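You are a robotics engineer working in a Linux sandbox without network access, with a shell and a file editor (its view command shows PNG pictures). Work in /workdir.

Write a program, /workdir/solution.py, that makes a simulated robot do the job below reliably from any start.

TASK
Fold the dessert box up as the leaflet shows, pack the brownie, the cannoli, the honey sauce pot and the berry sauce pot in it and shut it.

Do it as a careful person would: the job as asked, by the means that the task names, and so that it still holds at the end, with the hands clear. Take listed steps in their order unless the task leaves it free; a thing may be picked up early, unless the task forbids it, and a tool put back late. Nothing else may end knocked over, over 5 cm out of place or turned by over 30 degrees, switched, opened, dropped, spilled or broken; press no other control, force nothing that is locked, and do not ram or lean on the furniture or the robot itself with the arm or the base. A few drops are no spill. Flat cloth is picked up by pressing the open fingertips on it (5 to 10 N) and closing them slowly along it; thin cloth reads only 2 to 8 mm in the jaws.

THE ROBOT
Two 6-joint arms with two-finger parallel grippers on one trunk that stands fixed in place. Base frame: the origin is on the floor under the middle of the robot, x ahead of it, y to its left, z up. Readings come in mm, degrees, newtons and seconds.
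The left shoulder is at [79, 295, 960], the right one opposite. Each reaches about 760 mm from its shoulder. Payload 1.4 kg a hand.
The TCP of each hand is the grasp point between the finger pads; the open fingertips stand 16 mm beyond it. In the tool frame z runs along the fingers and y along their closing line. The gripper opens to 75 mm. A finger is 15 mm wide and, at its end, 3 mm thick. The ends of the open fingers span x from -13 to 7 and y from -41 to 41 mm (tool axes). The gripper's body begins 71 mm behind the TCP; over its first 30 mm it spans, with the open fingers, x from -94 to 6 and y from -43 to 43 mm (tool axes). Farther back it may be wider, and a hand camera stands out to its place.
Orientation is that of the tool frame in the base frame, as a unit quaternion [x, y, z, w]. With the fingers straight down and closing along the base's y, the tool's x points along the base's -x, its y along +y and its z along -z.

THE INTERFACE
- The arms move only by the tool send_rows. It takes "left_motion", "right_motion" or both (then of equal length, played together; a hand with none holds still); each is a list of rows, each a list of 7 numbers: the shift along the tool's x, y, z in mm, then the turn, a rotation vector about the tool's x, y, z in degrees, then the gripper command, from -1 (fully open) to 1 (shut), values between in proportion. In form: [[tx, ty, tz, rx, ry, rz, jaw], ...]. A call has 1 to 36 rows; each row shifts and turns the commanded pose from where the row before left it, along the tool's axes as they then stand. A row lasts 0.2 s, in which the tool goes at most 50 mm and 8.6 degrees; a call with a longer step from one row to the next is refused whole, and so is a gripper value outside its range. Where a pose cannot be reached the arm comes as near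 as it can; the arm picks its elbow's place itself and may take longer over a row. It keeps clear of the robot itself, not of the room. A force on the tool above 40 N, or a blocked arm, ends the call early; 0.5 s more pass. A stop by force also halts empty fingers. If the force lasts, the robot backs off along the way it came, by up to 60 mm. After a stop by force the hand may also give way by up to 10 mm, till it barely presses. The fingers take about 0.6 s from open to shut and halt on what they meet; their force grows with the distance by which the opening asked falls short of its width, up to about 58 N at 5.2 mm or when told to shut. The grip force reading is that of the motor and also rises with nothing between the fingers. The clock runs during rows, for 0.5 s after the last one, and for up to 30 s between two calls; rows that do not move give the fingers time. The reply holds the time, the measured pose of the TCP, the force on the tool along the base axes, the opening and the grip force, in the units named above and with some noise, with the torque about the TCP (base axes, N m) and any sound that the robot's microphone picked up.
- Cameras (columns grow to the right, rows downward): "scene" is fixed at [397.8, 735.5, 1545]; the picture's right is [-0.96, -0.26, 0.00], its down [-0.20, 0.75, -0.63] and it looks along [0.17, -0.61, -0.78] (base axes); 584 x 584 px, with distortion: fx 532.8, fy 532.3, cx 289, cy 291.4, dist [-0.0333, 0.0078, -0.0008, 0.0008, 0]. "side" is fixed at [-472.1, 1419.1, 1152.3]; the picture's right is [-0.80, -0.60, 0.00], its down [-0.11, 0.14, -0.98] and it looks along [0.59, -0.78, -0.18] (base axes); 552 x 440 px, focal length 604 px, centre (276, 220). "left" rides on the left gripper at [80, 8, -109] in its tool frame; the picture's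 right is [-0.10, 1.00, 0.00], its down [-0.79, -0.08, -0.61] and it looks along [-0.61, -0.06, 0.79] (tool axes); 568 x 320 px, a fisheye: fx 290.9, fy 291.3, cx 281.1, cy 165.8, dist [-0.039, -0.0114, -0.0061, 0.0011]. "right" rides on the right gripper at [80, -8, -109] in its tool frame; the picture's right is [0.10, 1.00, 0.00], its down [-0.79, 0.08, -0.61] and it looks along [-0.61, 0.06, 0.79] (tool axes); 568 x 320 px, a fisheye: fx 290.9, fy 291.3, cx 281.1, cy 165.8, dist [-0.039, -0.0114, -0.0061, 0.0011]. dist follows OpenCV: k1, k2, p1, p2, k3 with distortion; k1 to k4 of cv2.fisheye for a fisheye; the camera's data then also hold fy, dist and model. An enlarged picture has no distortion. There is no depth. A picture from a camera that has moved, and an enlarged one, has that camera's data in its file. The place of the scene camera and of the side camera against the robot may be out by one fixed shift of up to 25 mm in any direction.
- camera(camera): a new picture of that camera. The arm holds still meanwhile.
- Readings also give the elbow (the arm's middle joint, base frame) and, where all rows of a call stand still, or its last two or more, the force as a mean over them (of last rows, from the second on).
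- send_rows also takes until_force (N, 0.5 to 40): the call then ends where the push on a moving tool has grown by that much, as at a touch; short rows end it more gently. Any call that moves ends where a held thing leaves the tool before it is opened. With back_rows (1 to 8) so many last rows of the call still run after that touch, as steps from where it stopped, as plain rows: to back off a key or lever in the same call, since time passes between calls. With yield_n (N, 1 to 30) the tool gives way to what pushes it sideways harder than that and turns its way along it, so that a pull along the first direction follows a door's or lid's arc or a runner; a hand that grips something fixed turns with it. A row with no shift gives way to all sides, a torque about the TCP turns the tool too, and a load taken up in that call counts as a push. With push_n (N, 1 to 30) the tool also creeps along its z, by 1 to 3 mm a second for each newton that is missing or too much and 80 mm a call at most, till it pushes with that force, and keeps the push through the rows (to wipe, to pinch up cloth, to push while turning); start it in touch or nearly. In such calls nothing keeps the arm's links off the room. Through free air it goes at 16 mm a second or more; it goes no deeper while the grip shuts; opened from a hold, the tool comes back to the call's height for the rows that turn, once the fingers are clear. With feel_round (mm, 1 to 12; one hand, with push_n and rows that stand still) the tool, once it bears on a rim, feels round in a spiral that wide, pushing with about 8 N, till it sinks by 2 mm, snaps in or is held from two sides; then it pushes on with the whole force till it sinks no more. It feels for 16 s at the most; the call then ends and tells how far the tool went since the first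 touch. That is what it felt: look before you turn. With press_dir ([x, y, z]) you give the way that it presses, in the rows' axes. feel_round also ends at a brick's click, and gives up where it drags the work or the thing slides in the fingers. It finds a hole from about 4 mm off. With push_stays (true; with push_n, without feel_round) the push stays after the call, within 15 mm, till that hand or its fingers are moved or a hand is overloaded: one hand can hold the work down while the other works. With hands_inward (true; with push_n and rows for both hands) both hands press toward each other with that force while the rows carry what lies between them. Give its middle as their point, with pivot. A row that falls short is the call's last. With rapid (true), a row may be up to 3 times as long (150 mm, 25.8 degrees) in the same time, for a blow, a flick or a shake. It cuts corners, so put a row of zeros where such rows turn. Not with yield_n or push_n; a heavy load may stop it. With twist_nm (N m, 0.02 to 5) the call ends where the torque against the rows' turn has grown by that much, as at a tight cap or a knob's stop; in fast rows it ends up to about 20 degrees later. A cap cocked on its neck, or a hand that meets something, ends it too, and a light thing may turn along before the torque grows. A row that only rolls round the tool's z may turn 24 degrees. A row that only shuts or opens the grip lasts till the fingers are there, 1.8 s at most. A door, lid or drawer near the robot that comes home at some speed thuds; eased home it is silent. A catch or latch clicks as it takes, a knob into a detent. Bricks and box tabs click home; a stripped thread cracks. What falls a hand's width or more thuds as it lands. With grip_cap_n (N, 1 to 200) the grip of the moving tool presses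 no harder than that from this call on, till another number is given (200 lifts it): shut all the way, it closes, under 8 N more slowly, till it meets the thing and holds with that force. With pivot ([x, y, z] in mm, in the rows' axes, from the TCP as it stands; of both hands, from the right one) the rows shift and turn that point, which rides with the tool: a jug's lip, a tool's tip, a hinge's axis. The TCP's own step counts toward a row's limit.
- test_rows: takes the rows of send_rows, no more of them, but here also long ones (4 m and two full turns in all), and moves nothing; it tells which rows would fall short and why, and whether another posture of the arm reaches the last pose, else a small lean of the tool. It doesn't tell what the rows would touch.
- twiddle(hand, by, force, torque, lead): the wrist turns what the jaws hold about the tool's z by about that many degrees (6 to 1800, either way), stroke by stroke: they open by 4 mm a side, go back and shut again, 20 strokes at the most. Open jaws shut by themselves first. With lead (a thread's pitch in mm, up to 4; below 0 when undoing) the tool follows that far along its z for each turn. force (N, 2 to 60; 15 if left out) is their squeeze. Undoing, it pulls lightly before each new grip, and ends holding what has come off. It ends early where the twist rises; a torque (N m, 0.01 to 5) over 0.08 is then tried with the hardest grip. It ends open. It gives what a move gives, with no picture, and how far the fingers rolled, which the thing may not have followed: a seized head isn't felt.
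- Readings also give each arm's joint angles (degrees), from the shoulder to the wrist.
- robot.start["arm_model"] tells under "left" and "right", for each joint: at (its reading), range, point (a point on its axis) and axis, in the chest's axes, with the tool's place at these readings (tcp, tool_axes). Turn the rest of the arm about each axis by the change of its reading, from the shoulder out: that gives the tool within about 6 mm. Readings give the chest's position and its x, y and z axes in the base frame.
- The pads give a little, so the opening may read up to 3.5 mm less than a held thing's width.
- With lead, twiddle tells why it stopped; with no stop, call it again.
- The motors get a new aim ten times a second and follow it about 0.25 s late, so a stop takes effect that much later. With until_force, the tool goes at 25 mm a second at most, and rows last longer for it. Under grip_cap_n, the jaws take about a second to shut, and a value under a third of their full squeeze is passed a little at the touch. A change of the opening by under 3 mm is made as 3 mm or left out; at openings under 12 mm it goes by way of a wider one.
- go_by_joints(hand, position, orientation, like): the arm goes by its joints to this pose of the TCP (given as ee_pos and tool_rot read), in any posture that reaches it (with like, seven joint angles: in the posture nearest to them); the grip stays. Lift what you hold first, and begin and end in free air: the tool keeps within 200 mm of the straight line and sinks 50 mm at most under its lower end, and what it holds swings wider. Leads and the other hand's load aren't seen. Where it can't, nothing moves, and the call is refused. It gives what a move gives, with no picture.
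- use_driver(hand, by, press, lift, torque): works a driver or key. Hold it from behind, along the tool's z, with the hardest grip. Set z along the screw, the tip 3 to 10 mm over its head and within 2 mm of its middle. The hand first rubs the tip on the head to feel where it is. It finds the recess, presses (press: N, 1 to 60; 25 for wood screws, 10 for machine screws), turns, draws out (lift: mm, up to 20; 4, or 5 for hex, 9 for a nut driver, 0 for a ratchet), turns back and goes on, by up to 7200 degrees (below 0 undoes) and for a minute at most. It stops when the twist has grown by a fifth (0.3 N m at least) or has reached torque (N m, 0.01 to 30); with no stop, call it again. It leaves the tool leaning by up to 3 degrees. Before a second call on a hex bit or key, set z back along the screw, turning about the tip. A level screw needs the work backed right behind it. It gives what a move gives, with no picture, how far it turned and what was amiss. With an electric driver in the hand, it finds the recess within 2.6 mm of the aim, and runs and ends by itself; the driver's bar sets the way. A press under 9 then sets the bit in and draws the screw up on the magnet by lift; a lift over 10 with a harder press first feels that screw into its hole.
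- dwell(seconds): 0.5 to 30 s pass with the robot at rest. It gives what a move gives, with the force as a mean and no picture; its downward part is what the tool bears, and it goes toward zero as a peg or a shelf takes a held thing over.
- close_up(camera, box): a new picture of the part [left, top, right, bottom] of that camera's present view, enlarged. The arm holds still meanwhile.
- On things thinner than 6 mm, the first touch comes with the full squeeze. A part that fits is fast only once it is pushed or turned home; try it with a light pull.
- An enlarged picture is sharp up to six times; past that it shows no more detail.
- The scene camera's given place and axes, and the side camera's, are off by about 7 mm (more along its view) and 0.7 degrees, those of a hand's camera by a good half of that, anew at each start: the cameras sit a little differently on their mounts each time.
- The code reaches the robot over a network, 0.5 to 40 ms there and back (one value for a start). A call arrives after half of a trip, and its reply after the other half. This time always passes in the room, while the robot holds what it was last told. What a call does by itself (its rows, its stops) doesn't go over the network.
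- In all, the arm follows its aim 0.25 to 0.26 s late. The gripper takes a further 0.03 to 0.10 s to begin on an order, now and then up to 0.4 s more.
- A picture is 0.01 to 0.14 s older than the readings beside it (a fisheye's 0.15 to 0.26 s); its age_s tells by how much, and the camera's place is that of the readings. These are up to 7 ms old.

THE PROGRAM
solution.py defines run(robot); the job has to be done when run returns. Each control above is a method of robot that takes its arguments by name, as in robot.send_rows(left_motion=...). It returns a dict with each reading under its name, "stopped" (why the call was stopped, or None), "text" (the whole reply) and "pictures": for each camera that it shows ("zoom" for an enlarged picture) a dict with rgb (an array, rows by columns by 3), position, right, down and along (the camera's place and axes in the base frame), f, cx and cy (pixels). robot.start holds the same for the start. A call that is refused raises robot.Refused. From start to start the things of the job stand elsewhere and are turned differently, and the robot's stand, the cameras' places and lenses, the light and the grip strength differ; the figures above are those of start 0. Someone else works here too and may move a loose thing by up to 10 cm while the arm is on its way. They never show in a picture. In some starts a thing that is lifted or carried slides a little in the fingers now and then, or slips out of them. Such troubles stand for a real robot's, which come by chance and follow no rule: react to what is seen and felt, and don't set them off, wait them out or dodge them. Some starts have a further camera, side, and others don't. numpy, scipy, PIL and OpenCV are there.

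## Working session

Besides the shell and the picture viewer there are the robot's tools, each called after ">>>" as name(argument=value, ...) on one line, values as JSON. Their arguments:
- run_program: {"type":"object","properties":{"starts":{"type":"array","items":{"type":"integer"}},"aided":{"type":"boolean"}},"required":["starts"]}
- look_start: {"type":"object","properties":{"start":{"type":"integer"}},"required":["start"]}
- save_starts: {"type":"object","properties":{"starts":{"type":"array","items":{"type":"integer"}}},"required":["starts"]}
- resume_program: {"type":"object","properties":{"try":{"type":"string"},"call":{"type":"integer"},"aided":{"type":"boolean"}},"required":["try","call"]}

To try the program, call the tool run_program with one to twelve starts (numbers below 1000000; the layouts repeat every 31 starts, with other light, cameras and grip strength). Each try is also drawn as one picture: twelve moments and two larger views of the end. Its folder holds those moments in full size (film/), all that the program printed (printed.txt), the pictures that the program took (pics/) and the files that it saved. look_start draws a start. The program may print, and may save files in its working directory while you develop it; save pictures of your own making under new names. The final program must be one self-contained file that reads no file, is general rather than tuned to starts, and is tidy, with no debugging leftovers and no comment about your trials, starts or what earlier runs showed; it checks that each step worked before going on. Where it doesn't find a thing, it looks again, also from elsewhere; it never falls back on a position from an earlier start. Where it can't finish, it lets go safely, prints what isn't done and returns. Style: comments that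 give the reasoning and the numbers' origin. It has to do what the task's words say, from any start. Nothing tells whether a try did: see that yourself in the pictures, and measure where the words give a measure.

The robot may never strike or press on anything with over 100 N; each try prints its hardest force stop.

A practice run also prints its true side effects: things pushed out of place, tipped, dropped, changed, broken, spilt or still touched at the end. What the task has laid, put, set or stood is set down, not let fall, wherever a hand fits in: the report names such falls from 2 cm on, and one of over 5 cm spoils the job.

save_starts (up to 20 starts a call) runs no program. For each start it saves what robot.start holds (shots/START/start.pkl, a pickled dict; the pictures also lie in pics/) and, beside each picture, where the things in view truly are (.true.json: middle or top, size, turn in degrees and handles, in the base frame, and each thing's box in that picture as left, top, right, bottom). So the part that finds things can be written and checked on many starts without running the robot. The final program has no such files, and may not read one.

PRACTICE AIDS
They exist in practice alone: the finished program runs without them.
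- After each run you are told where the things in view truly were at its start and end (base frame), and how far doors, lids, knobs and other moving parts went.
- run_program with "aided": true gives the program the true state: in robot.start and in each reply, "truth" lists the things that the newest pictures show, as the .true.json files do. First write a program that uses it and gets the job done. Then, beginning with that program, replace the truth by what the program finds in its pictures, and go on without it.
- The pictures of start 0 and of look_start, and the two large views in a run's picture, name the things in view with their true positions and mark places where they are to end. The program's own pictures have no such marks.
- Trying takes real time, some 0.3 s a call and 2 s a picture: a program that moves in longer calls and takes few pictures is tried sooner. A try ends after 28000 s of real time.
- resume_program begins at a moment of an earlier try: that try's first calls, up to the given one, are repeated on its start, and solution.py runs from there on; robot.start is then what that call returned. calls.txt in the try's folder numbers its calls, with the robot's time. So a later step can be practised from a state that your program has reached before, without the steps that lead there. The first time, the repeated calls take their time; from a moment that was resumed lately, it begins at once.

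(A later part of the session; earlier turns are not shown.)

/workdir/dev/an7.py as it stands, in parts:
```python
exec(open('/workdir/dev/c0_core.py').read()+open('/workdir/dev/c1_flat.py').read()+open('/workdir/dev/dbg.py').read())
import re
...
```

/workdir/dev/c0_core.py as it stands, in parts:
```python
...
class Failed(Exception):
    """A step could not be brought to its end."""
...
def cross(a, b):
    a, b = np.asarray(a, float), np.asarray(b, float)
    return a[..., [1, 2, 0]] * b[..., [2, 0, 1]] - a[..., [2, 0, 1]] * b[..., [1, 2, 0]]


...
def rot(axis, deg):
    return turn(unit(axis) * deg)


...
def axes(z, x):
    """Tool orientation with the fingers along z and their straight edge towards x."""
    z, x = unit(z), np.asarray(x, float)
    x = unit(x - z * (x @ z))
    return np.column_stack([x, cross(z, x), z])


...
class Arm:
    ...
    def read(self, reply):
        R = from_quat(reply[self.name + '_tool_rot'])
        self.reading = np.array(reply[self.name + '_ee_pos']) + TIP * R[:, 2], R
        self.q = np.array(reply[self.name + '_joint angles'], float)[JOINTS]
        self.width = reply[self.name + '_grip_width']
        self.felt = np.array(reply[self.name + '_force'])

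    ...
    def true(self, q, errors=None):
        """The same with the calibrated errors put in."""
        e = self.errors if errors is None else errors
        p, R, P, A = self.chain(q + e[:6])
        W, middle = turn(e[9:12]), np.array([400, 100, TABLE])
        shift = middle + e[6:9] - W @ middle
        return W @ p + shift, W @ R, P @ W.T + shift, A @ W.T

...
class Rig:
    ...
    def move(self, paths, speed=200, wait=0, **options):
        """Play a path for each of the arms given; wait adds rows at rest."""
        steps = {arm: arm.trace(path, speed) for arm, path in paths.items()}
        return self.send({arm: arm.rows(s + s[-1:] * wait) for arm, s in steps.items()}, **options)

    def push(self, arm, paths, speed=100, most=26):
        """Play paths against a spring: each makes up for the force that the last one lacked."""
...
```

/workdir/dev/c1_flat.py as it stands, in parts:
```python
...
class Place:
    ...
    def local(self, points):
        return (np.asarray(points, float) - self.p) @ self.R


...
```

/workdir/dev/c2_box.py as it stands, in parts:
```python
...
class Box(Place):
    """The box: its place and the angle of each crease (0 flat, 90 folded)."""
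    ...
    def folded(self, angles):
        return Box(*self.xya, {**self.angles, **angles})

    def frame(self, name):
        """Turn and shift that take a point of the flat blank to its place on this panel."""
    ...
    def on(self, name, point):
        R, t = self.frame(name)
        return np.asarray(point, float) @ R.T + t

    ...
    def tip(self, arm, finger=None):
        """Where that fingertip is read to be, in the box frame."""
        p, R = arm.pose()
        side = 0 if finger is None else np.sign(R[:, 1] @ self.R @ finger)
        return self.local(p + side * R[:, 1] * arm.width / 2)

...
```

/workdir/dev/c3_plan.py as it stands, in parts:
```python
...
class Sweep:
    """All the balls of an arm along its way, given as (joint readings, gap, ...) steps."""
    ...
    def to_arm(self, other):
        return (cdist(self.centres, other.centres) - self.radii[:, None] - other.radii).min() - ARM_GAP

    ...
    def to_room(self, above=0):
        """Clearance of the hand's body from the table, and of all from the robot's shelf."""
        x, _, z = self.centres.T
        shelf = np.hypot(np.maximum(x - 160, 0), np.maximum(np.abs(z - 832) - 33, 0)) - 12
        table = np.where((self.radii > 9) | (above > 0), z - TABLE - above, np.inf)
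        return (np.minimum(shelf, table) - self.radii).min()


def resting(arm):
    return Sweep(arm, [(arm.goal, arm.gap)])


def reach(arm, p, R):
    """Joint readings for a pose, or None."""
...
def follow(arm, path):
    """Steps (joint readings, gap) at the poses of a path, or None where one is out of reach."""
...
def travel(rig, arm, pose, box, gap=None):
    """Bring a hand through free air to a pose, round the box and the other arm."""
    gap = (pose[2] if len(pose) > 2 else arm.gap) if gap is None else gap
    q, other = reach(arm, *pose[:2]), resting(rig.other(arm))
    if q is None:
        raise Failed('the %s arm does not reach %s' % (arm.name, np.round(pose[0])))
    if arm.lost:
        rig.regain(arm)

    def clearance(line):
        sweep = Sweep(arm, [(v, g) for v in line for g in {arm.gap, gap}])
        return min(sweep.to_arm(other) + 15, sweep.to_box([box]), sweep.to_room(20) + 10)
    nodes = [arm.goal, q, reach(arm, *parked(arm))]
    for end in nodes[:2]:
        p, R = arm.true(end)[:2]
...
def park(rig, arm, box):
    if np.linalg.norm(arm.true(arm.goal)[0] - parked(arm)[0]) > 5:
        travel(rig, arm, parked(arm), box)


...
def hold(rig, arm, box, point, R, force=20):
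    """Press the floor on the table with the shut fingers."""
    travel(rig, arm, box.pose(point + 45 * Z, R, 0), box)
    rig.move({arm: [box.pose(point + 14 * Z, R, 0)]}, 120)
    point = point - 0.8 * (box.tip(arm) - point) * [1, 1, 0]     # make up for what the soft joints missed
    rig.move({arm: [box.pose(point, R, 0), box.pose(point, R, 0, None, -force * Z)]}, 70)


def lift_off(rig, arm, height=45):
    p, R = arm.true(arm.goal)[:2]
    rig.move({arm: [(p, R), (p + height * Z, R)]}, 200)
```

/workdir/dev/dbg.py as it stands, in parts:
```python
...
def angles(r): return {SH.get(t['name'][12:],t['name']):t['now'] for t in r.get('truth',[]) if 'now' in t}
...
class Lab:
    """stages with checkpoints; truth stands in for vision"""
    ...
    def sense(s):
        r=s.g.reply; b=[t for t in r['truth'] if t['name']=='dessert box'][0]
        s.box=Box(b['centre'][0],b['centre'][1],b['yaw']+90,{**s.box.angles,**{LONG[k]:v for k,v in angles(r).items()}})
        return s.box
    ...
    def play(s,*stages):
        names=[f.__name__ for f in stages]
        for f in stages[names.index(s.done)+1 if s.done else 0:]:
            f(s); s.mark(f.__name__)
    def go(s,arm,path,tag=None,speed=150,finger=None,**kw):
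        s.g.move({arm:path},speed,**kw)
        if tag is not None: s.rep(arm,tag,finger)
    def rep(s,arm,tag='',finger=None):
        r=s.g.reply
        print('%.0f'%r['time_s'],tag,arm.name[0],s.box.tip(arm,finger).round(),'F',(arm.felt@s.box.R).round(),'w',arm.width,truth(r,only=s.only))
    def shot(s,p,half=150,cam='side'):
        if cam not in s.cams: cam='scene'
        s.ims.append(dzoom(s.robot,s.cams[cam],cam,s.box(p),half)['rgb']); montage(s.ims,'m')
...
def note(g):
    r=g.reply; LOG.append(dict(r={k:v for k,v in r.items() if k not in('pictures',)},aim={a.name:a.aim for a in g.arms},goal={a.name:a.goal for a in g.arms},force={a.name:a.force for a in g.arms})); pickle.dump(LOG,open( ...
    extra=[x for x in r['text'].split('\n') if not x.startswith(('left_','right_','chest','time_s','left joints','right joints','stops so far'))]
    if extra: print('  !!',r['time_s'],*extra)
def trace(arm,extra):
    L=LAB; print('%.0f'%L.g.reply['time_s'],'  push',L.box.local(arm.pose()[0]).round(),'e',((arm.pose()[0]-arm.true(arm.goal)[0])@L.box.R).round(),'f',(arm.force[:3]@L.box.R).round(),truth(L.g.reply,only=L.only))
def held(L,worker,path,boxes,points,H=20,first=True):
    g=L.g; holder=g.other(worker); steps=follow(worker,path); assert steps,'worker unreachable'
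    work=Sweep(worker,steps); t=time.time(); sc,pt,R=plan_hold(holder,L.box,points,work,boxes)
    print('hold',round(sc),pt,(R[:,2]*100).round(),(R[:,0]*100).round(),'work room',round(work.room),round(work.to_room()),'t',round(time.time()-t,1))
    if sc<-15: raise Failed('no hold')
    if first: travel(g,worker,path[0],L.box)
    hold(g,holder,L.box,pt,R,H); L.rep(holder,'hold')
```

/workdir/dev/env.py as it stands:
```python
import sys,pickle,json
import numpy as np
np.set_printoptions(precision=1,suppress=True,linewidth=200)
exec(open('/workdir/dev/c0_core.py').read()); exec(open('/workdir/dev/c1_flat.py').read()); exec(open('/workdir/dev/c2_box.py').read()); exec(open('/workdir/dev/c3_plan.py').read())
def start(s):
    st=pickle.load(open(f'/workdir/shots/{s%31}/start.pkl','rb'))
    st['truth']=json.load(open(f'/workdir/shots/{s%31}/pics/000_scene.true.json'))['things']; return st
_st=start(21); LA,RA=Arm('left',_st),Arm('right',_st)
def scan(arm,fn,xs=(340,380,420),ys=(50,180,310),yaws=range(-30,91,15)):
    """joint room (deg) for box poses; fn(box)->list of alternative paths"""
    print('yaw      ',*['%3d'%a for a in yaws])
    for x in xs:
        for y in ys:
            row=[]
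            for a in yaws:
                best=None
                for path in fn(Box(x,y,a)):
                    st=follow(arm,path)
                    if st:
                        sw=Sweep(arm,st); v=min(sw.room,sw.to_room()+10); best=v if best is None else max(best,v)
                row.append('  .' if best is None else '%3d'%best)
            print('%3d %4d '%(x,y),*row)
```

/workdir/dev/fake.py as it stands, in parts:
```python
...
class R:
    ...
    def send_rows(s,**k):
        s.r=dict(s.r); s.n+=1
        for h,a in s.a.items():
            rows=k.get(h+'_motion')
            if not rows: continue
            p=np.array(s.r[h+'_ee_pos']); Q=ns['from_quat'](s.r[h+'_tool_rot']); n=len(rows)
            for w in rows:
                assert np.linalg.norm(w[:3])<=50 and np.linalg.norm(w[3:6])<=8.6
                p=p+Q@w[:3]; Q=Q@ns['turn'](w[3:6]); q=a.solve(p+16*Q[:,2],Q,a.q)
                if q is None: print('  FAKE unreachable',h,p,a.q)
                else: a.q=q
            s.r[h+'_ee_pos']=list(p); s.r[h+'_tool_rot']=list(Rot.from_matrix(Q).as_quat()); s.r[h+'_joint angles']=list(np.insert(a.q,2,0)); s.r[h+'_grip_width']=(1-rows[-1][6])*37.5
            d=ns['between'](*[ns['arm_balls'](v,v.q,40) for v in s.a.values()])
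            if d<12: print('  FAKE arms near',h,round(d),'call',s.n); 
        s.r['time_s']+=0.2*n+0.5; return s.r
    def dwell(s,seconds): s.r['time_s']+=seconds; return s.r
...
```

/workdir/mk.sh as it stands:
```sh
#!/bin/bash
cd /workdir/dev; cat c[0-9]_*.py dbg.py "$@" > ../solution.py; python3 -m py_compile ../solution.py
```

View /workdir/start0/pics/000_scene.png

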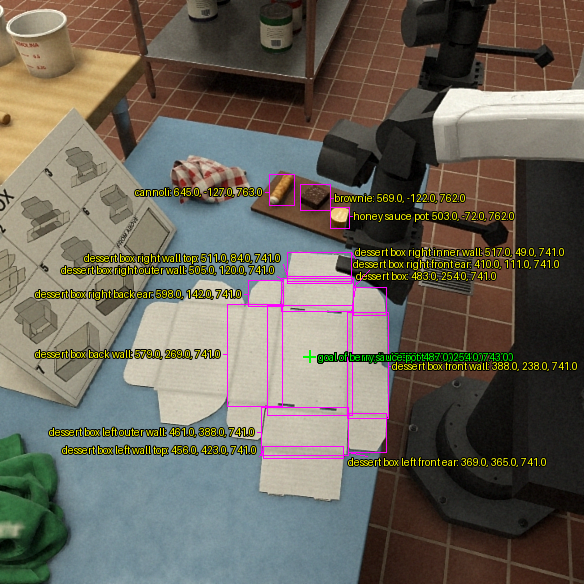

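```bash
cd /workdir; ls pics runs runs/022_start21; python3 -c "
import json
t=json.load(open('shots/21/pics/000_scene.true.json'))
for x in t['things']: print(x)
"
```

```text
pics:
grid0.png
grid1.png
rect.png
top.png

runs:
003_start15
004_start15
005_start6
006_start19
007_start19
007_start25
008_start25
009_start25
009_start56
009_start87
010_start25
011_start19
011_start21
011_start25
012_start14
012_start17
013_start14
014_start14
015_start19
015_start21
015_start25
016_start21
016_start25
017_start21
018_start21
019_start25
020_start21
021_start25
022_start21

runs/022_start21:
calls.txt
film
film.png
log.pkl
printed.txt
solution.py
{'name': 'dessert box', 'centre': [386.0, 152.0, 741.0], 'size': [206.0, 128.0, 3.0], 'yaw': -87.0, 'tilt': 0, 'foot_top_z': [740.0, 743.0], 'box': [236, 308, 338, 404]}
{'name': 'brownie', 'centre': [471.0, -182.0, 762.0], 'size': [50.0, 46.0, 20.0], 'yaw': -103.0, 'tilt': 0, 'foot_top_z': [752.0, 772.0], 'box': [330, 203, 345, 221]}
{'name': 'dessert box inside', 'top': [390.0, 152.0, 743.0], 'size': [162.0, 101.0], 'yaw': -87.0}
{'name': 'cannoli', 'centre': [546.0, -178.0, 763.0], 'size': [86.0, 27.0, 22.0], 'yaw': -91.0, 'tilt': 0, 'foot_top_z': [752.0, 774.0]}
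{'name': 'honey sauce pot', 'centre': [399.0, -141.0, 762.0], 'size': [44.0, 44.0, 21.0], 'yaw': -95.0, 'tilt': 0, 'foot_top_z': [752.0, 773.0]}
{'name': 'berry sauce pot', 'centre': [329.0, -190.0, 762.0], 'size': [44.0, 44.0, 21.0], 'yaw': -95.0, 'tilt': 0, 'foot_top_z': [752.0, 773.0], 'box': [378, 229, 397, 248]}
{'name': 'dessert box front wall', 'centre': [290.0, 147.0, 741.0], 'moves': 'turns', 'axis': [-0.05, 1.0, 0.0], 'pivot': [322.0, 149.0, 741.0], 'now': 0.0, 'shut_open': [90.0, 0.0], 'box': [292, 324, 361, 418]}
{'name': 'dessert box right front ear', 'centre': [297.0, 19.0, 741.0], 'handles': [[302.0, -4.0, 741.0]], 'moves': 'turns', 'axis': [-1.0, -0.05, 0.0], 'pivot': [293.0, 48.0, 741.0], 'now': -0.0, 'shut_open': [90.0, 0.0], 'box': [339, 304, 359, 334]}
{'name': 'dessert box right outer wall', 'centre': [392.0, 16.0, 741.0], 'moves': 'turns', 'axis': [-1.0, -0.05, 0.0], 'pivot': [391.0, 49.0, 741.0], 'now': 0.0, 'shut_open': [90.0, 0.0], 'box': [286, 291, 351, 323]}
{'name': 'dessert box left front ear', 'centre': [284.0, 276.0, 741.0], 'handles': [[287.0, 299.0, 741.0]], 'moves': 'turns', 'axis': [1.0, 0.05, 0.0], 'pivot': [284.0, 247.0, 741.0], 'now': -0.0, 'shut_open': [90.0, 0.0], 'box': [281, 403, 320, 439]}
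{'name': 'dessert box left outer wall', 'centre': [379.0, 288.0, 741.0], 'moves': 'turns', 'axis': [1.0, 0.05, 0.0], 'pivot': [381.0, 255.0, 741.0], 'now': 0.0, 'shut_open': [90.0, 0.0], 'box': [219, 376, 292, 432]}
{'name': 'dessert box right wall top', 'centre': [394.0, -20.0, 741.0], 'moves': 'turns', 'axis': [-1.0, -0.05, 0.0], 'pivot': [394.0, -16.0, 741.0], 'now': 0.0, 'shut_open': [90.0, 0.0], 'box': [330, 289, 350, 299]}
{'name': 'dessert box back wall', 'centre': [482.0, 157.0, 741.0], 'moves': 'turns', 'axis': [0.05, -1.0, 0.0], 'pivot': [450.0, 155.0, 741.0], 'now': -0.0, 'shut_open': [90.0, 0.0], 'box': [210, 287, 279, 375]}
{'name': 'dessert box left wall top', 'centre': [378.0, 324.0, 741.0], 'moves': 'turns', 'axis': [1.0, 0.05, 0.0], 'pivot': [378.0, 320.0, 741.0], 'now': 0.0, 'shut_open': [90.0, 0.0], 'box': [220, 403, 274, 434]}
{'name': 'dessert box right inner wall', 'centre': [396.0, -55.0, 741.0], 'handles': [[397.0, -79.0, 741.0]], 'moves': 'turns', 'axis': [-1.0, -0.05, 0.0], 'pivot': [394.0, -23.0, 741.0], 'now': 0.0, 'shut_open': [90.0, 0.0], 'box': [344, 286, 352, 297]}
{'name': 'dessert box right back ear', 'centre': [487.0, 28.0, 741.0], 'handles': [[484.0, 5.0, 741.0]], 'moves': 'turns', 'axis': [-1.0, -0.05, 0.0], 'pivot': [488.0, 57.0, 741.0], 'now': 0.0, 'shut_open': [90.0, 0.0], 'box': [259, 274, 288, 296]}
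```

```bash
cd /workdir
cat > dev/e11.py <<'E'
def front(L): L.box.angles['front']=50
def move1(L):
    L.box=Box(390,146,75,L.box.angles); l=L.g.left; L.g.move({l:[L.box.pose([-64,60,60],axes(-Z,Y),3)]})
def pick(arm,paths,other=None):
    best=-np.inf,None
    for k,(price,path) in enumerate(paths):
        steps=follow(arm,path)
        if steps:
            sw=Sweep(arm,steps); sc=min(20,2*(sw.room-6),sw.to_room()+10,sw.to_arm(other) if other else 99)-price
            if sc>best[0]: best=sc,k
    print('pick',best); assert best[1] is not None,'unreachable'
    return best[1]
def tool(out,tilt,side=1,aside=0,along=0):
    """fingers point inward (against out) by tilt, closing in that plane"""
    ax=cross(Z,out); return rot(Z,aside)@rot(ax,tilt)@rot(out,along)@axes(-Z,side*ax)
def over(L):
    g=L.g; l,r=g.arms; b=L.box; y=0; L.only=['F']
    p,R=l.true(l.goal)[:2]; g.move({l:[(p,R,40),(p-60*R[:,2],R,40)]},150); b=L.sense()
    def path(R,angles):
        out=[]
        for a in angles:
            f=max(0,a-40)/7.5; rad=np.interp(a,[90,130],[40,44])
            p=np.array([-64,y,1.4])+rot(Y,a)@[-rad,0,-4]
            if a<90: p=np.array([np.interp(a,[20,45,90],[-135,-112,-68]),y,np.interp(a,[45,90],[22,41])])
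            out.append(b.pose(p,R,0,None,rot(Y,max(a,75))@[0,0,f]))
        return out
    opts=[(abs(a)/10,tool(-X,38,s,a)) for s in (1,-1) for a in (0,-20,20)]
    R=opts[pick(r,[(c,path(R,(20,60,90,130,178))) for c,R in opts])][1]
    held(L,r,path(R,(20,60,90,130,178)),[b.folded({'front':a}) for a in (60,130,170)],[(45,0),(45,30),(45,-30)])
    g.push(r,[path(R,a) for a in ((45,70,90),(100,115),(125,135),(145,155),(165,178),(178,))])
    L.shot([-30,0,30],120)
    p=b.tip(r); L.go(r,[b.pose(p,R,0,None,-25*Z)],'press',80); lift_off(g,l); L.rep(r,'alone'); L.sense()
def hook(L):
    g=L.g; l,r=g.arms; b=L.box; L.only=['F','B','lid','tuck']
    def state(a): return b.folded({'back':a,'lid':0.75*a,'flap':0.3*a})
    def pose(R,a,C=8,out=0,up=0,down=0):
        p=b.local(state(a).on('flap',[314.8,10,0]))+out*X+(up-np.interp(a,[5,35],[0,15]))*Z
        return b.pose(p,R,75,X,-C*X-down*Z+Z*np.interp(a,[0,15,50],[0,1,1]))
    opts=[(abs(a)/10,tool(X,12,s,0,a)) for s in (1,-1) for a in (0,-15,15)]
    R=opts[pick(l,[(c,[pose(R,0,0,12,45)]+[pose(R,a) for a in (0,20,40)]) for c,R in opts],resting(r))][1]
    travel(g,l,pose(R,0,0,14,45),b)
    g.move({l:[pose(R,0,0,14,12)]},120); L.rep(l,'above',X)
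    L.go(l,[pose(R,0,0,12),pose(R,0,0,12,down=3)],'down',40,X)
    L.go(l,[pose(R,0,0,0,down=3),pose(R,0,7,down=2)],'in',40,X); L.shot([315,10,20],60)
    for a,C in ((3,7),(8,5),(16,3),(26,2),(38,2)):
        L.go(l,[pose(R,a-2,C),pose(R,a,C)],'lift%d'%a,150,X)
    g.reply=L.robot.dwell(seconds=4); L.rep(l,'4s',X); L.shot([150,0,100],220)
    L.go(l,[pose(R,25,0),pose(R,16,0,10),pose(R,16,0,50,40)],'off',200,X); L.box=state(16); L.sense()
def plough(L):
    g=L.g; l,r=g.arms; b=L.box; L.only=['F','B','lid','tuck']; y=0
    def pose(R,back,lid,x,f=0,off=0):
        s=b.folded({'back':back,'lid':lid,'flap':5}); n='back' if x<128 else 'lid' if x<254 else 'flap'
        return b.pose(b.local(s.on(n,[x,y,-3-off])),R,0,None,b.R.T@s.frame(n)[0]@[0,0,f])
    seq=[(16,12,340,0,30),(16,12,295,0,20),(28,20,285,1),(44,32,250,2),(56,30,190,3),(70,20,135,7),(90,15,112,12),(105,10,112,15),(118,10,112,16),(128,10,112,17)]
    opts=[(abs(a)/10,tool(X,40,s,a)) for s in (1,-1) for a in (0,-20,20)]
    R=opts[pick(l,[(c,[pose(R,*v) for v in seq]) for c,R in opts],resting(r))][1]
    travel(g,l,pose(R,*seq[0]),b)
    for k in (1,3,4,5): L.go(l,[pose(R,*v) for v in (seq[k:k+1] if k!=3 else seq[2:4])],'s%d'%k,200)
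    L.shot([60,0,100],220)
    g.push(l,[[pose(R,*v)] for v in seq[6:]+seq[-1:]])
    L.shot([30,0,80],180); g.reply=L.robot.dwell(seconds=5); L.rep(l,'5s')
    L.go(l,[pose(R,105,0,112,6),pose(R,80,0,112,0),pose(R,70,0,112,0,60)],'off',200)
    p=b.tip(r); R=b.R.T@r.true(r.goal)[1]
    L.go(r,[b.pose(p,R,0,None,-12*Z),b.pose([-45,0,42],R,0,None,[6,0,-4]),b.pose([-70,0,45],R,0),b.pose([-120,0,80],R,0)],'off',150)
    L.sense(); L.shot([30,0,80],220)
def run(robot):
    Lab(robot).play(front,move1,over,hook,plough)
E
./mk.sh e11.py; python3 dev/fake.py 21 v | cut -c1-110
```

```text
pick (20.0, 3)
hold 24 [45.   0.   2.8] [ -1. -26. -97.] [-67.  72. -18.] work room 55 39 t 0.2
13 hold l [ 46. -12.  -2.] F [-0.  0. -1.] w 0.0 box(386,152,741,y3,t0) 
20 press r [-11.  -5.  -9.] F [ 1. -0. -1.] w 0.0 box(386,152,741,y3,t0) 
22 alone r [-11.  -5.  -9.] F [ 1. -0. -1.] w 0.0 box(386,152,741,y3,t0) 
pick (18.5, 1)
24 above l [325.  14.  -3.] F [-0.  0. -1.] w 75.0 box(386,152,741,y3,t0) 
25 down l [317.  13. -15.] F [-0.  0. -1.] w 75.0 box(386,152,741,y3,t0) 
27 in l [313.   4.   8.] F [-0.  0. -1.] w 75.0 box(386,152,741,y3,t0) 
28 lift3 l [312.   2.  37.] F [-0.  0. -1.] w 75.0 box(386,152,741,y3,t0) 
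28 lift8 l [306.   4.  70.] F [-0.  0. -1.] w 75.0 box(386,152,741,y3,t0) 
30 lift16 l [290.   9. 119.] F [-0.  0. -1.] w 75.0 box(386,152,741,y3,t0) 
31 lift26 l [248.  10. 171.] F [-0.  0. -1.] w 75.0 box(386,152,741,y3,t0) 
32 lift38 l [176.  20. 205.] F [-0.  0. -1.] w 75.0 box(386,152,741,y3,t0) 
36 4s l [176.  20. 205.] F [-0.  0. -1.] w 75.0 box(386,152,741,y3,t0) 
38 off l [337.  11. 137.] F [-0.  0. -1.] w 75.0 box(386,152,741,y3,t0) 
pick (-inf, None)Traceback (most recent call last):
  File "/workdir/dev/fake.py", line 37, in <module>
    os.chdir('/tmp'); r=R(); ns['run'](r); print('fake ok',s,round(r.r['time_s']),'s',r.n,'calls')
                             ~~~~~~~~~^^^
  File "solution.py", line 908, in run
    Lab(robot).play(front,move1,over,hook,plough)
    ~~~~~~~~~~~~~~~^^^^^^^^^^^^^^^^^^^^^^^^^^^^^^
  File "solution.py", line 818, in play
    f(s); s.mark(f.__name__)
    ~^^^
  File "solution.py", line 897, in plough
    R=opts[pick(l,[(c,[pose(R,*v) for v in seq]) for c,R in opts],resting(r))][1]
           ~~~~^^^^^^^^^^^^^^^^^^^^^^^^^^^^^^^^^^^^^^^^^^^^^^^^^^^^^^^^^^^^^^
  File "solution.py", line 852, in pick
    print('pick',best); assert best[1] is not None,'unreachable'
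                               ^^^^^^^^^^^^^^^^^^^
AssertionError: unreachable
```

```bash
cd /workdir; cat > /tmp/a.py <<'E'
exec(open('/workdir/dev/env.py').read())
print(LA.limits.T, LA.at)
def tool(out,tilt,side=1,aside=0,along=0):
    ax=cross(Z,out); return rot(Z,aside)@rot(ax,tilt)@rot(out,along)@axes(-Z,side*ax)
b=Box(390,146,75)
def pose(R,back,lid,x,f=0,off=0,y=0):
    s=b.folded({'back':back,'lid':lid,'flap':5}); n='back' if x<128 else 'lid' if x<254 else 'flap'
    return b.pose(b.local(s.on(n,[x,y,-3-off])),R,0,None,b.R.T@s.frame(n)[0]@[0,0,f])
seq=[(16,12,340,0,30),(28,20,285,1),(44,32,250,2),(56,30,190,3),(90,15,112,12),(128,10,112,17)]
for s in (1,-1):
  for a in (0,30):
    R=tool(X,40,s,a); print(s,a)
    for v in seq:
        p=pose(R,*v); q=reach(LA,*p[:2]); print('  ',p[0].round(),None if q is None else q.round())
E
python3 /tmp/a.py
```

```text
[[-148.  -88.    2.  -88.    2. -118.]
 [ 173.  118.  175.   88.  178.  118.]] [30.7 14.6 94.4 70.  88.8 29.8]
1 0
   [475. 462. 836.] None
   [449. 365. 887.] None
   [427. 285. 903.] None
   [418. 251. 856.] [ -7.  47.  73.  77.  53. -28.]
   [408. 212. 789.] [ -2.  50.  85.  59.  52. -22.]
   [400. 183. 782.] [  2.  48.  89.  53.  51. -17.]
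1 30
   [475. 462. 836.] None
   [449. 365. 887.] [-25.  45.  69.  74.  51. -13.]
   [427. 285. 903.] [-16.  30.  90.  61.  50.  -1.]
   [418. 251. 856.] [-12.  30. 102.  45.  50.   5.]
   [408. 212. 789.] [ -6.  35. 113.  25.  51.  12.]
   [400. 183. 782.] [ -1.  34. 117.  18.  51.  18.]
-1 0
   [475. 462. 836.] None
   [449. 365. 887.] None
   [427. 285. 903.] None
   [418. 251. 856.] None
   [408. 212. 789.] None
   [400. 183. 782.] None
-1 30
   [475. 462. 836.] None
   [449. 365. 887.] None
   [427. 285. 903.] None
   [418. 251. 856.] None
   [408. 212. 789.] None
   [400. 183. 782.] None
```

```bash
cd /workdir; sed -i 's/opts=\[(abs(a)\/10,tool(X,40,s,a)) for s in (1,-1) for a in (0,-20,20)\]/opts=[(abs(a)\/10,tool(X,40,s,0,a)) for s in (1,-1) for a in (0,-15,15,-30,30,-42,42)]/' dev/e11.py; ./mk.sh e11.py; python3 dev/fake.py 21 v | cut -c1-110 | tail -n +16
```

```text
38 off l [337.  11. 137.] F [-0.  0. -1.] w 75.0 box(386,152,741,y3,t0) 
pick (15.8, 5)
41 s1 l [285.  -1.  85.] F [-0.  0. -1.] w 0.0 box(386,152,741,y3,t0) 
42 s3 l [144.  -0. 167.] F [-0.  0. -1.] w 0.0 box(386,152,741,y3,t0) 
43 s4 l [106.   4. 103.] F [-0.  0. -1.] w 0.0 box(386,152,741,y3,t0) 
44 s5 l [87.  6. 57.] F [-0.  0. -1.] w 0.0 box(386,152,741,y3,t0) 
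53 5s l [36.  7. 31.] F [-0.  0. -1.] w 0.0 box(386,152,741,y3,t0) 
55 off l [140.   2.  19.] F [-0.  0. -1.] w 0.0 box(386,152,741,y3,t0) 
58 off r [-126.    5.   86.] F [ 1. -0. -1.] w 0.0 box(386,152,741,y3,t0) 
fake ok 21 58 s 37 calls
```

>>> resume_program(try="022_start21", call=23, aided=true)

```text
start 21: the program crashed; ended at 87 s after 27 calls; force stops 0; side effects: none; picture: runs/023_start21/film.png
truly, at the start (base frame, mm): dessert box middle [386.0, 152.0, 741.0], turned -87.0 degrees; brownie middle [471.0, -182.0, 762.0], turned -103.0 degrees; dessert box inside top [390.0, 152.0, 743.0], turned -87.0 degrees; cannoli middle [546.0, -178.0, 763.0], turned -91.0 degrees; honey sauce pot middle [399.0, -141.0, 762.0], turned -95.0 degrees; berry sauce pot middle [329.0, -190.0, 762.0], turned -95.0 degrees; dessert box front wall middle [290.0, 147.0, 741.0], turned to 0.0 degrees (shut 90.0, open 0.0); dessert box right front ear middle [297.0, 19.0, 741.0], turned to -0.0 degrees (shut 90.0, open 0.0); dessert box right outer wall middle [392.0, 16.0, 741.0], turned to 0.0 degrees (shut 90.0, open 0.0); dessert box left front ear middle [284.0, 276.0, 741.0], turned to -0.0 degrees (shut 90.0, open 0.0); dessert box left outer wall middle [379.0, 288.0, 741.0], turned to 0.0 degrees (shut 90.0, open 0.0); dessert box right wall top middle [394.0, -20.0, 741.0], turned to 0.0 degrees (shut 90.0, open 0.0); dessert box back wall middle [482.0, 157.0, 741.0], turned to -0.0 degrees (shut 90.0, open 0.0); dessert box left wall top middle [378.0, 324.0, 741.0], turned to 0.0 degrees (shut 90.0, open 0.0); dessert box right inner wall middle [396.0, -55.0, 741.0], turned to 0.0 degrees (shut 90.0, open 0.0); dessert box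 right back ear middle [487.0, 28.0, 741.0], turned to 0.0 degrees (shut 90.0, open 0.0)
truly, at the end (base frame, mm): dessert box middle [417.0, 237.0, 742.0], turned -18.0 degrees; brownie middle [471.0, -182.0, 762.0], turned -103.0 degrees; dessert box inside top [418.0, 240.0, 743.0], turned -18.0 degrees; cannoli middle [546.0, -179.0, 763.0], turned -91.0 degrees; honey sauce pot middle [399.0, -141.0, 762.0], turned -95.0 degrees; berry sauce pot middle [329.0, -191.0, 762.0], turned -95.0 degrees; dessert box front wall middle [390.0, 153.0, 764.0], turned to 43.1 degrees (shut 90.0, open 0.0); dessert box right front ear middle [512.0, 114.0, 763.0], turned to -0.0 degrees (shut 90.0, open 0.0); dessert box left front ear middle [268.0, 195.0, 763.0], turned to 0.0 degrees (shut 90.0, open 0.0); dessert box right outer wall middle [546.0, 194.0, 742.0], turned to 0.0 degrees (shut 90.0, open 0.0); dessert box left outer wall middle [288.0, 279.0, 742.0], turned to 0.0 degrees (shut 90.0, open 0.0); dessert box right wall top middle [580.0, 183.0, 742.0], turned to 0.0 degrees (shut 90.0, open 0.0); dessert box left wall top middle [254.0, 291.0, 742.0], turned to -0.0 degrees (shut 90.0, open 0.0); dessert box back wall middle [447.0, 328.0, 742.0], turned to 0.0 degrees (shut 90.0, open 0.0); dessert box right inner wall middle [614.0, 171.0, 742.0], turned to 0.0 degrees (shut 90.0, open 0.0); dessert box left inner wall middle [220.0, 302.0, 742.0], turned to -0.0 degrees (shut 90.0, open 0.0)
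truly, parts that move: dessert box front wall turns from 90 (shut) to 0 (open) degrees: 0 at the start, 0 to 83 on the way, 43.1 at the end; dessert box right front ear turns from 90 (shut) to 0 (open) degrees: -0 at the start, -0 to -0 on the way, -0 at the end; dessert box right outer wall turns from 90 (shut) to 0 (open) degrees: 0 at the start, 0 to 0.8 on the way, 0 at the end; dessert box left front ear turns from 90 (shut) to 0 (open) degrees: -0 at the start, -0 to -0 on the way, 0 at the end; dessert box left outer wall turns from 90 (shut) to 0 (open) degrees: 0 at the start, -0.3 to 0 on the way, 0 at the end; dessert box right wall top turns from 90 (shut) to 0 (open) degrees: 0 at the start, 0 to 0 on the way, 0 at the end; dessert box back wall turns from 90 (shut) to 0 (open) degrees: -0 at the start, -0 to 2.1 on the way, 0 at the end; dessert box left wall top turns from 90 (shut) to 0 (open) degrees: 0 at the start, 0 to 0 on the way, -0 at the end
1,y72,t0) F=43
64   push [-47.   1.  -3.] e [-21.   1. -27.] f [-2. -0. -6.] box(417,237,741,y72,t0) F=43
66   push [-45.   2.  -3.] e [-25.   2. -10.] f [-7.  0. -8.] box(417,237,741,y72,t0) F=43
67   push [-45.   2.  -4.] e [-25.   2. -11.] f [ -2.   0. -10.] box(417,237,741,y72,t0) F=43
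  !! 68.5 stopped in row 3 (right hand): the arm was blocked (hand on something outside); the commanded pose is now the measured one
68 press r [-51.   2.  -7.] F [-2. -1.  2.] w 0.0 box(417,237,742,y72,t0) F=43
70 alone r [-51.   2.  -6.] F [-2.  0.  4.] w 0.0 box(417,237,742,y72,t0) F=43
## over: call 38 t 70.2 box(417,237,742,y72,t0) F=43 rbe=1
pick (18.5, 1)
74 above l [325. -27.  40.] F [ 2. -0.  2.] w 75.0 box(417,237,742,y72,t0) F=43
75 down l [318. -27.  19.] F [1. 1. 2.] w 75.0 box(417,237,742,y72,t0) F=43
76 in l [258. -27.  13.] F [ 6. -5. -1.] w 75.0 box(417,237,742,y72,t0) F=43
78 lift3 l [255. -23.  43.] F [-1. -0. -3.] w 75.0 box(417,237,742,y72,t0) F=43
78 lift8 l [262. -26.  81.] F [-1.  1. -4.] w 75.0 box(417,237,742,y72,t0) F=43
80 lift16 l [260. -22. 138.] F [ 6. -6.  1.] w 75.0 box(417,237,742,y72,t0) F=43
81 lift26 l [233. -11. 191.] F [ 6. -5.  2.] w 75.0 box(417,237,742,y72,t0) F=43
82 lift38 l [167.   6. 235.] F [ 6. -5.  4.] w 75.0 box(417,237,742,y72,t0) F=43
87 4s l [167.   6. 235.] F [ 6. -5.  4.] w 75.0 box(417,237,742,y72,t0) F=43
Traceback (most recent call last):
  File "solution.py", line 908, in run
    Lab(robot).play(front,move1,over,hook,plough)
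    ~~~~~~~~~~~~~~~^^^^^^^^^^^^^^^^^^^^^^^^^^^^^^
  File "solution.py", line 818, in play
    f(s); s.mark(f.__name__)
    ~^^^
  File "solution.py", line 889, in hook
    L.go(l,[pose(R,25,0),pose(R,16,0,10),pose(R,16,0,50,40)],'off',200,X); L.box=state(16); L.sense()
    ~~~~^^^^^^^^^^^^^^^^^^^^^^^^^^^^^^^^^^^^^^^^^^^^^^^^^^^^^^^^^^^^^^^^^
  File "solution.py", line 820, in go
    s.g.move({arm:path},speed,**kw)
    ~~~~~~~~^^^^^^^^^^^^^^^^^^^^^^^
  File "solution.py", line 260, in move
    steps = {arm: arm.trace(path, speed) for arm, path in paths.items()}
                  ~~~~~~~~~^^^^^^^^^^^^^
  File "solution.py", line 190, in trace
    raise Failed('the %s arm does not reach %s' % (self.name, np.round(p1)))
<run_path>.Failed: the left arm does not reach [501. 527. 892.]
```

```bash
cd /workdir; head -20 runs/023_start21/printed.txt | cut -c1-200; tail -20 runs/023_start21/calls.txt | cut -c1-120 | head -8; cat runs/022_start21/calls.txt | tail -8 | cut -c1-120; ls -la dev/ck
```

```text
  !! 48.9 left hand out of reach, approached as far as the arm can: row 1 (row 1: the arm can't take that pose from this posture; short by 0.0 mm and 3.0 degrees)
pick (20.0, 3)
hold 24 [45.   0.   2.8] [ -1. -26. -97.] [-68.  71. -18.] work room 55 39 t 0.3
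  !! 52.0 right hand out of reach, approached as far as the arm can: row 11 (row 11: the arm would meet the other arm; short by 26.0 mm and 2.0 degrees)
59 hold l [45.  1.  1.] F [ 0.  4. 25.] w 0.0 box(417,237,741,y72,t0) F=43
62   push [-40.  -5.  64.] e [28. -5. 23.] f [ 7. -0.  0.] box(417,237,741,y72,t0) F=43
63   push [-42.   3.  32.] e [  8.   3. -10.] f [ 6. -0. -5.] box(417,237,741,y72,t0) F=43
64   push [-55.   6.   1.] e [-20.   6. -35.] f [ 1. -0. -5.] box(417,237,741,y72,t0) F=43
64   push [-47.   1.  -3.] e [-21.   1. -27.] f [-2. -0. -6.] box(417,237,741,y72,t0) F=43
66   push [-45.   2.  -3.] e [-25.   2. -10.] f [-7.  0. -8.] box(417,237,741,y72,t0) F=43
67   push [-45.   2.  -4.] e [-25.   2. -11.] f [ -2.   0. -10.] box(417,237,741,y72,t0) F=43
  !! 68.5 stopped in row 3 (right hand): the arm was blocked (hand on something outside); the commanded pose is now the measured one
68 press r [-51.   2.  -7.] F [-2. -1.  2.] w 0.0 box(417,237,742,y72,t0) F=43
70 alone r [-51.   2.  -6.] F [-2.  0.  4.] w 0.0 box(417,237,742,y72,t0) F=43
## over: call 38 t 70.2 box(417,237,742,y72,t0) F=43 rbe=1
pick (18.5, 1)
74 above l [325. -27.  40.] F [ 2. -0.  2.] w 75.0 box(417,237,742,y72,t0) F=43
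75 down l [318. -27.  19.] F [1. 1. 2.] w 75.0 box(417,237,742,y72,t0) F=43
76 in l [258. -27.  13.] F [ 6. -5. -1.] w 75.0 box(417,237,742,y72,t0) F=43
78 lift3 l [255. -23.  43.] F [-1. -0. -3.] w 75.0 box(417,237,742,y72,t0) F=43
31 62.6 s send_rows
32 63.6 s send_rows
33 64.5 s send_rows
34 65.7 s send_rows
35 66.6 s send_rows
36 66.7 s close_up
37 68.5 s send_rows
38 70.2 s send_rows
17 32.1 s send_rows
18 34.3 s send_rows
19 40.7 s send_rows
20 40.7 s close_up
21 41.8 s dwell
22 43.5 s send_rows
23 47.5 s send_rows
24 48.9 s send_rows
total 27920
drwxr-xr-x 2 agent agent    4096 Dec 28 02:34 .
drwxr-xr-x 4 agent agent    4096 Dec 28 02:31 ..
-rw-r--r-- 1 agent agent 2854921 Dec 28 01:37 21_front_41.8.pkl
-rw-r--r-- 1 agent agent 2854923 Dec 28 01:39 21_lean_52.7.pkl
-rw-r--r-- 1 agent agent 2855008 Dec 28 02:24 21_move1_47.5.pkl
-rw-r--r-- 1 agent agent 2855024 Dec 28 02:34 21_over_70.2.pkl
-rw-r--r-- 1 agent agent 2855001 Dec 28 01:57 21_over_88.6.pkl
-rw-r--r-- 1 agent agent 2855012 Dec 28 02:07 21_over_91.7.pkl
-rw-r--r-- 1 agent agent 2854998 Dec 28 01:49 21_over_93.2.pkl
-rw-r--r-- 1 agent agent 2854867 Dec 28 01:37 25_front_42.6.pkl
-rw-r--r-- 1 agent agent 2854869 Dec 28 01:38 25_lean_53.5.pkl
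-rw-r--r-- 1 agent agent 2854961 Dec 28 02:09 25_over_81.2.pkl
```

```bash
cd /workdir; python3 -c "
import pickle,numpy as np
np.set_printoptions(precision=1,suppress=True,linewidth=200)
for f in ('022_start21','023_start21'):
  L=pickle.load(open('runs/%s/log.pkl'%f,'rb'))
  for e in L[:5]:
    r=e['r']; print(r['time_s'],r['left_joint angles'],e['goal']['left'],r['left_ee_pos'],e['aim']['left'][0],r['left_grip_width'],r['stopped'])
print(L[0]['r']['text'])
"
```

```text
43.5 [39.3, 14.6, 0.0, 148.7, -2.2, 105.0, -50.7] [ 39.3  15.  148.5  -1.8 105.5 -51.8] [310.2, 193.4, 775.5] [319.5 194.4 766.2] 2.3 None
47.5 [47.4, 43.2, 0.0, 98.9, 44.8, 110.6, 31.2] [ 47.1  42.9  99.   45.6 109.5  31.3] [312.6, 81.1, 764.2] [307.6  88.6 745.1] 2.3 None
48.9 [47.4, 43.2, 0.0, 98.9, 44.9, 110.9, 31.2] [ 41.2  31.7 106.8  38.5  92.5  23.8] [313.0, 80.8, 765.0] [311.1  66.2 787.8] 40.3 None
48.9 [47.4, 43.2, 0.0, 98.9, 44.9, 110.9, 31.2] [ 49.7  38.4  91.8  58.1 109.   33.9] [313.1, 81.0, 765.2] [305.   59.1 820. ] 40.3 None
52.0 [47.4, 43.2, 0.0, 98.8, 44.9, 110.9, 31.2] [ 47.4  43.2  98.9  44.9 110.9  31.2] [313.1, 81.1, 765.2] [316.1  86.2 750.4] 40.3 None
56.2 [13.8, 21.9, 0.0, 120.9, 20.6, 92.2, 39.0] [ 13.8  21.5 120.7  19.8  91.4  39.6] [395.3, 195.6, 805.4] [399.1 190.5 781.7] 0.0 None
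57.2 [13.8, 27.2, 0.0, 122.8, 13.8, 91.6, 39.8] [ 13.8  26.3 122.8  12.9  91.4  39.7] [394.4, 193.8, 771.9] [398.  190.7 750.4] 0.0 None
58.9 [13.8, 30.5, 0.0, 121.9, 12.3, 91.7, 39.9] [ 13.9  29.6 121.9  10.5  91.4  39.8] [396.2, 193.3, 756.8] [355.9 213.8 701.3] 0.0 None
time_s: 48.9
left_ee_pos: [313.1, 81.0, 765.2]
left_tool_rot: [0.15, 0.97, 0.179, 0.069]
left_force: [-0.4, 0.4, 1.0]
left_wrist_torque: [0.06, -0.03, -0.03]
left_grip_width: 40.3
left_grasp_force: 0.1
left_joint angles: [47.4, 43.2, 0.0, 98.9, 44.9, 110.9, 31.2]
left_elbow: [195.9, 151.8, 1152.0]
left hand out of reach, approached as far as the arm can: row 1 (row 1: the arm can't take that pose from this posture; short by 0.0 mm and 3.0 degrees)
right_ee_pos: [269.6, -427.2, 956.7]
right_tool_rot: [0.174, 0.985, 0.002, 0.004]
right_force: [1.6, -1.6, 0.6]
right_wrist_torque: [-0.02, 0.1, 0.06]
right_grip_width: 75.0
right_grasp_force: 0.1
right_joint angles: [-29.8, 3.5, 0.0, 106.2, 70.0, 89.7, -9.8]
right_elbow: [90.9, -318.0, 1223.9]
left joints allow a turn about the tool's z of: [150.0, -80.0]
chest position: [-0.1, 0.1, 959.8]
chest axes: [[1.0, 0.0, 0.0], [0.0, 1.0, 0.0], [0.0, 0.0, 1.0]]
```

```bash
cd /workdir; cat > solution.py <<'E'
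def run(robot):
    def show(tag,r): print(tag,r.get('time_s'),r.get('left_ee_pos'),r.get('left_joint angles'),r.get('left_grip_width'),[x for x in r['text'].split('\n') if 'reach' in x or 'short' in x or 'row' in x])
    show('start',robot.start)
    print(robot.test_rows(left_motion=[[0,0,0,0,0,0,1]])['text'][:300])
    print(robot.test_rows(left_motion=[[0,0,0,0,0,0,0],[0,0,-10,0,0,0,0]])['text'][:300])
    show('zero',robot.send_rows(left_motion=[[0,0,0,0,0,0,1]]))
    show('open+move',robot.send_rows(left_motion=[[0,0,-0.5,0,0,0,0.5],[0,0,-0.5,0,0,0,0.5]]))
    show('open',robot.send_rows(left_motion=[[0,0,0,0,0,0,0],[0,0,-10,0,0,0,0]]))
    show('move',robot.send_rows(left_motion=[[0,0,-10,0,0,0,0],[0,0,-10,0,0,0,0]]))
E
```

```text
(no output)
```

>>> resume_program(try="022_start21", call=23)

```text
start 21: the program ran to its end; ended at 52 s after 6 calls; force stops 0; side effects: dessert box front is still touched; picture: runs/024_start21/film.png
truly, at the start (base frame, mm): dessert box middle [386.0, 152.0, 741.0], turned -87.0 degrees; brownie middle [471.0, -182.0, 762.0], turned -103.0 degrees; dessert box inside top [390.0, 152.0, 743.0], turned -87.0 degrees; cannoli middle [546.0, -178.0, 763.0], turned -91.0 degrees; honey sauce pot middle [399.0, -141.0, 762.0], turned -95.0 degrees; berry sauce pot middle [329.0, -190.0, 762.0], turned -95.0 degrees; dessert box front wall middle [290.0, 147.0, 741.0], turned to 0.0 degrees (shut 90.0, open 0.0); dessert box right front ear middle [297.0, 19.0, 741.0], turned to -0.0 degrees (shut 90.0, open 0.0); dessert box right outer wall middle [392.0, 16.0, 741.0], turned to 0.0 degrees (shut 90.0, open 0.0); dessert box left front ear middle [284.0, 276.0, 741.0], turned to -0.0 degrees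 (shut 90.0, open 0.0); dessert box left outer wall middle [379.0, 288.0, 741.0], turned to 0.0 degrees (shut 90.0, open 0.0); dessert box right wall top middle [394.0, -20.0, 741.0], turned to 0.0 degrees (shut 90.0, open 0.0); dessert box back wall middle [482.0, 157.0, 741.0], turned to -0.0 degrees (shut 90.0, open 0.0); dessert box left wall top middle [378.0, 324.0, 741.0], turned to 0.0 degrees (shut 90.0, open 0.0); dessert box right inner wall middle [396.0, -55.0, 741.0], turned to 0.0 degrees (shut 90.0, open 0.0); dessert box right back ear middle [487.0, 28.0, 741.0], turned to 0.0 degrees (shut 90.0, open 0.0)
truly, at the end (base frame, mm): dessert box middle [390.0, 160.0, 742.0], turned -16.0 degrees; brownie middle [471.0, -182.0, 762.0], turned -103.0 degrees; dessert box inside top [392.0, 164.0, 744.0], turned -16.0 degrees; cannoli middle [546.0, -179.0, 763.0], turned -91.0 degrees; honey sauce pot middle [399.0, -141.0, 762.0], turned -95.0 degrees; berry sauce pot middle [329.0, -191.0, 762.0], turned -95.0 degrees; dessert box front wall middle [366.0, 77.0, 765.0], turned to 44.9 degrees (shut 90.0, open 0.0); dessert box left front ear middle [243.0, 114.0, 765.0], turned to 0.0 degrees (shut 90.0, open 0.0); dessert box left outer wall middle [260.0, 198.0, 742.0], turned to -0.0 degrees (shut 90.0, open 0.0); dessert box left wall top middle [226.0, 208.0, 742.0], turned to -0.0 degrees (shut 90.0, open 0.0); dessert box left inner wall middle [192.0, 219.0, 742.0], turned to -0.0 degrees (shut 90.0, open 0.0); dessert box right front ear middle [489.0, 41.0, 765.0], turned to -0.0 degrees (shut 90.0, open 0.0); dessert box back wall middle [418.0, 252.0, 742.0], turned to 0.2 degrees (shut 90.0, open 0.0); dessert box left back ear middle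 [294.0, 288.0, 742.0], turned to 0.0 degrees (shut 90.0, open 0.0); dessert box right outer wall middle [521.0, 121.0, 742.0], turned to 0.4 degrees (shut 90.0, open 0.0); dessert box right wall top middle [555.0, 111.0, 742.0], turned to 0.0 degrees (shut 90.0, open 0.0)
truly, parts that move: dessert box front wall turns from 90 (shut) to 0 (open) degrees: 0 at the start, 0 to 83 on the way, 44.9 at the end; dessert box right front ear turns from 90 (shut) to 0 (open) degrees: -0 at the start, -0 to -0 on the way, -0 at the end; dessert box right outer wall turns from 90 (shut) to 0 (open) degrees: 0 at the start, 0 to 0.8 on the way, 0.4 at the end; dessert box left front ear turns from 90 (shut) to 0 (open) degrees: -0 at the start, -0 to -0 on the way, 0 at the end; dessert box left outer wall turns from 90 (shut) to 0 (open) degrees: 0 at the start, -0.3 to 0 on the way, -0 at the end; dessert box right wall top turns from 90 (shut) to 0 (open) degrees: 0 at the start, 0 to 0 on the way, 0 at the end; dessert box back wall turns from 90 (shut) to 0 (open) degrees: -0 at the start, -0 to 2.1 on the way, 0.2 at the end; dessert box left wall top turns from 90 (shut) to 0 (open) degrees: 0 at the start, 0 to 0 on the way, -0 at the end
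start 47.5 [312.4, 80.8, 764.3] [47.4, 43.2, 0.0, 98.9, 44.8, 110.6, 31.2] 2.3 []
every row is in reach
every row is in reach
zero 48.3 [312.4, 80.8, 764.4] [47.3, 43.2, 0.0, 98.9, 44.9, 110.6, 31.2] 2.3 []
open+move 49.9 [310.2, 81.5, 764.5] [47.3, 43.2, 0.0, 98.9, 45.4, 110.1, 31.5] 18.5 []
open 51.4 [306.6, 82.1, 767.4] [47.4, 43.2, 0.0, 98.4, 46.9, 109.6, 31.8] 37.4 []
move 52.4 [304.1, 79.0, 778.2] [47.8, 43.1, 0.0, 96.0, 51.0, 109.4, 33.0] 37.4 []
```

```bash
cd /workdir
python3 - <<'E'
import re
s=open('dev/c3_plan.py').read()
s=s.replace("""    q, other = reach(arm, *pose[:2]), resting(rig.other(arm))
    if q is None:
        raise Failed('the %s arm does not reach %s' % (arm.name, np.round(pose[0])))
""","""    q, idle = reach(arm, *pose[:2]), rig.other(arm)
    if q is None:
        raise Failed('the %s arm does not reach %s' % (arm.name, np.round(pose[0])))
    if not idle.force.any() and Sweep(arm, [(q, gap)]).to_arm(resting(idle)) < 10:
        park(rig, idle, box)
    other = resting(idle)
""")
open('dev/c3_plan.py','w').write(s)
s=open('dev/dbg.py').read()
s=s.replace("""    if first: travel(g,worker,path[0],L.box)
    hold(g,holder,L.box,pt,R,H); L.rep(holder,'hold')""","""    hold(g,holder,L.box,pt,R,H); L.rep(holder,'hold')
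    if first: travel(g,worker,path[0],L.box)""")
s=s.replace("""    if extra: print('  !!',r['time_s'],*extra)""","""    if extra: print('  !!',r['time_s'],*extra)
    if STRICT and ('out of reach' in r['text'] or r.get('stopped')): raise SystemExit('stop')""").replace("LOG=[]","LOG=[]; STRICT=True")
open('dev/dbg.py','w').write(s)
s=open('dev/e11.py').read()
s=s.replace("g.move({l:[(p,R,40),(p-60*R[:,2],R,40)]},150)","g.move({l:[(p-3*R[:,2],R,40),(p-6*R[:,2],R,40),(p-9*R[:,2],R,40),(p-70*R[:,2],R,40)]},150)")
s=s.replace("[pose(R,a) for a in (0,20,40)]) for c,R in opts]","[pose(R,a) for a in (0,20,40)]+[pose(R,16,0,50,40)]) for c,R in opts]").replace("for a in (0,-15,15)]","for a in (0,-15,15,-25,25)]")
open('dev/e11.py','w').write(s)
E
./mk.sh e11.py; python3 dev/fake.py 21 v | grep -v ' box(' | cut -c1-110
```

```text
pick (20.0, 3)
hold 24 [45.   0.   2.8] [ -1. -26. -97.] [-67.  72. -18.] work room 55 39 t 0.3
pick (18.5, 1)
pick (15.8, 5)
fake ok 21 58 s 37 calls
```

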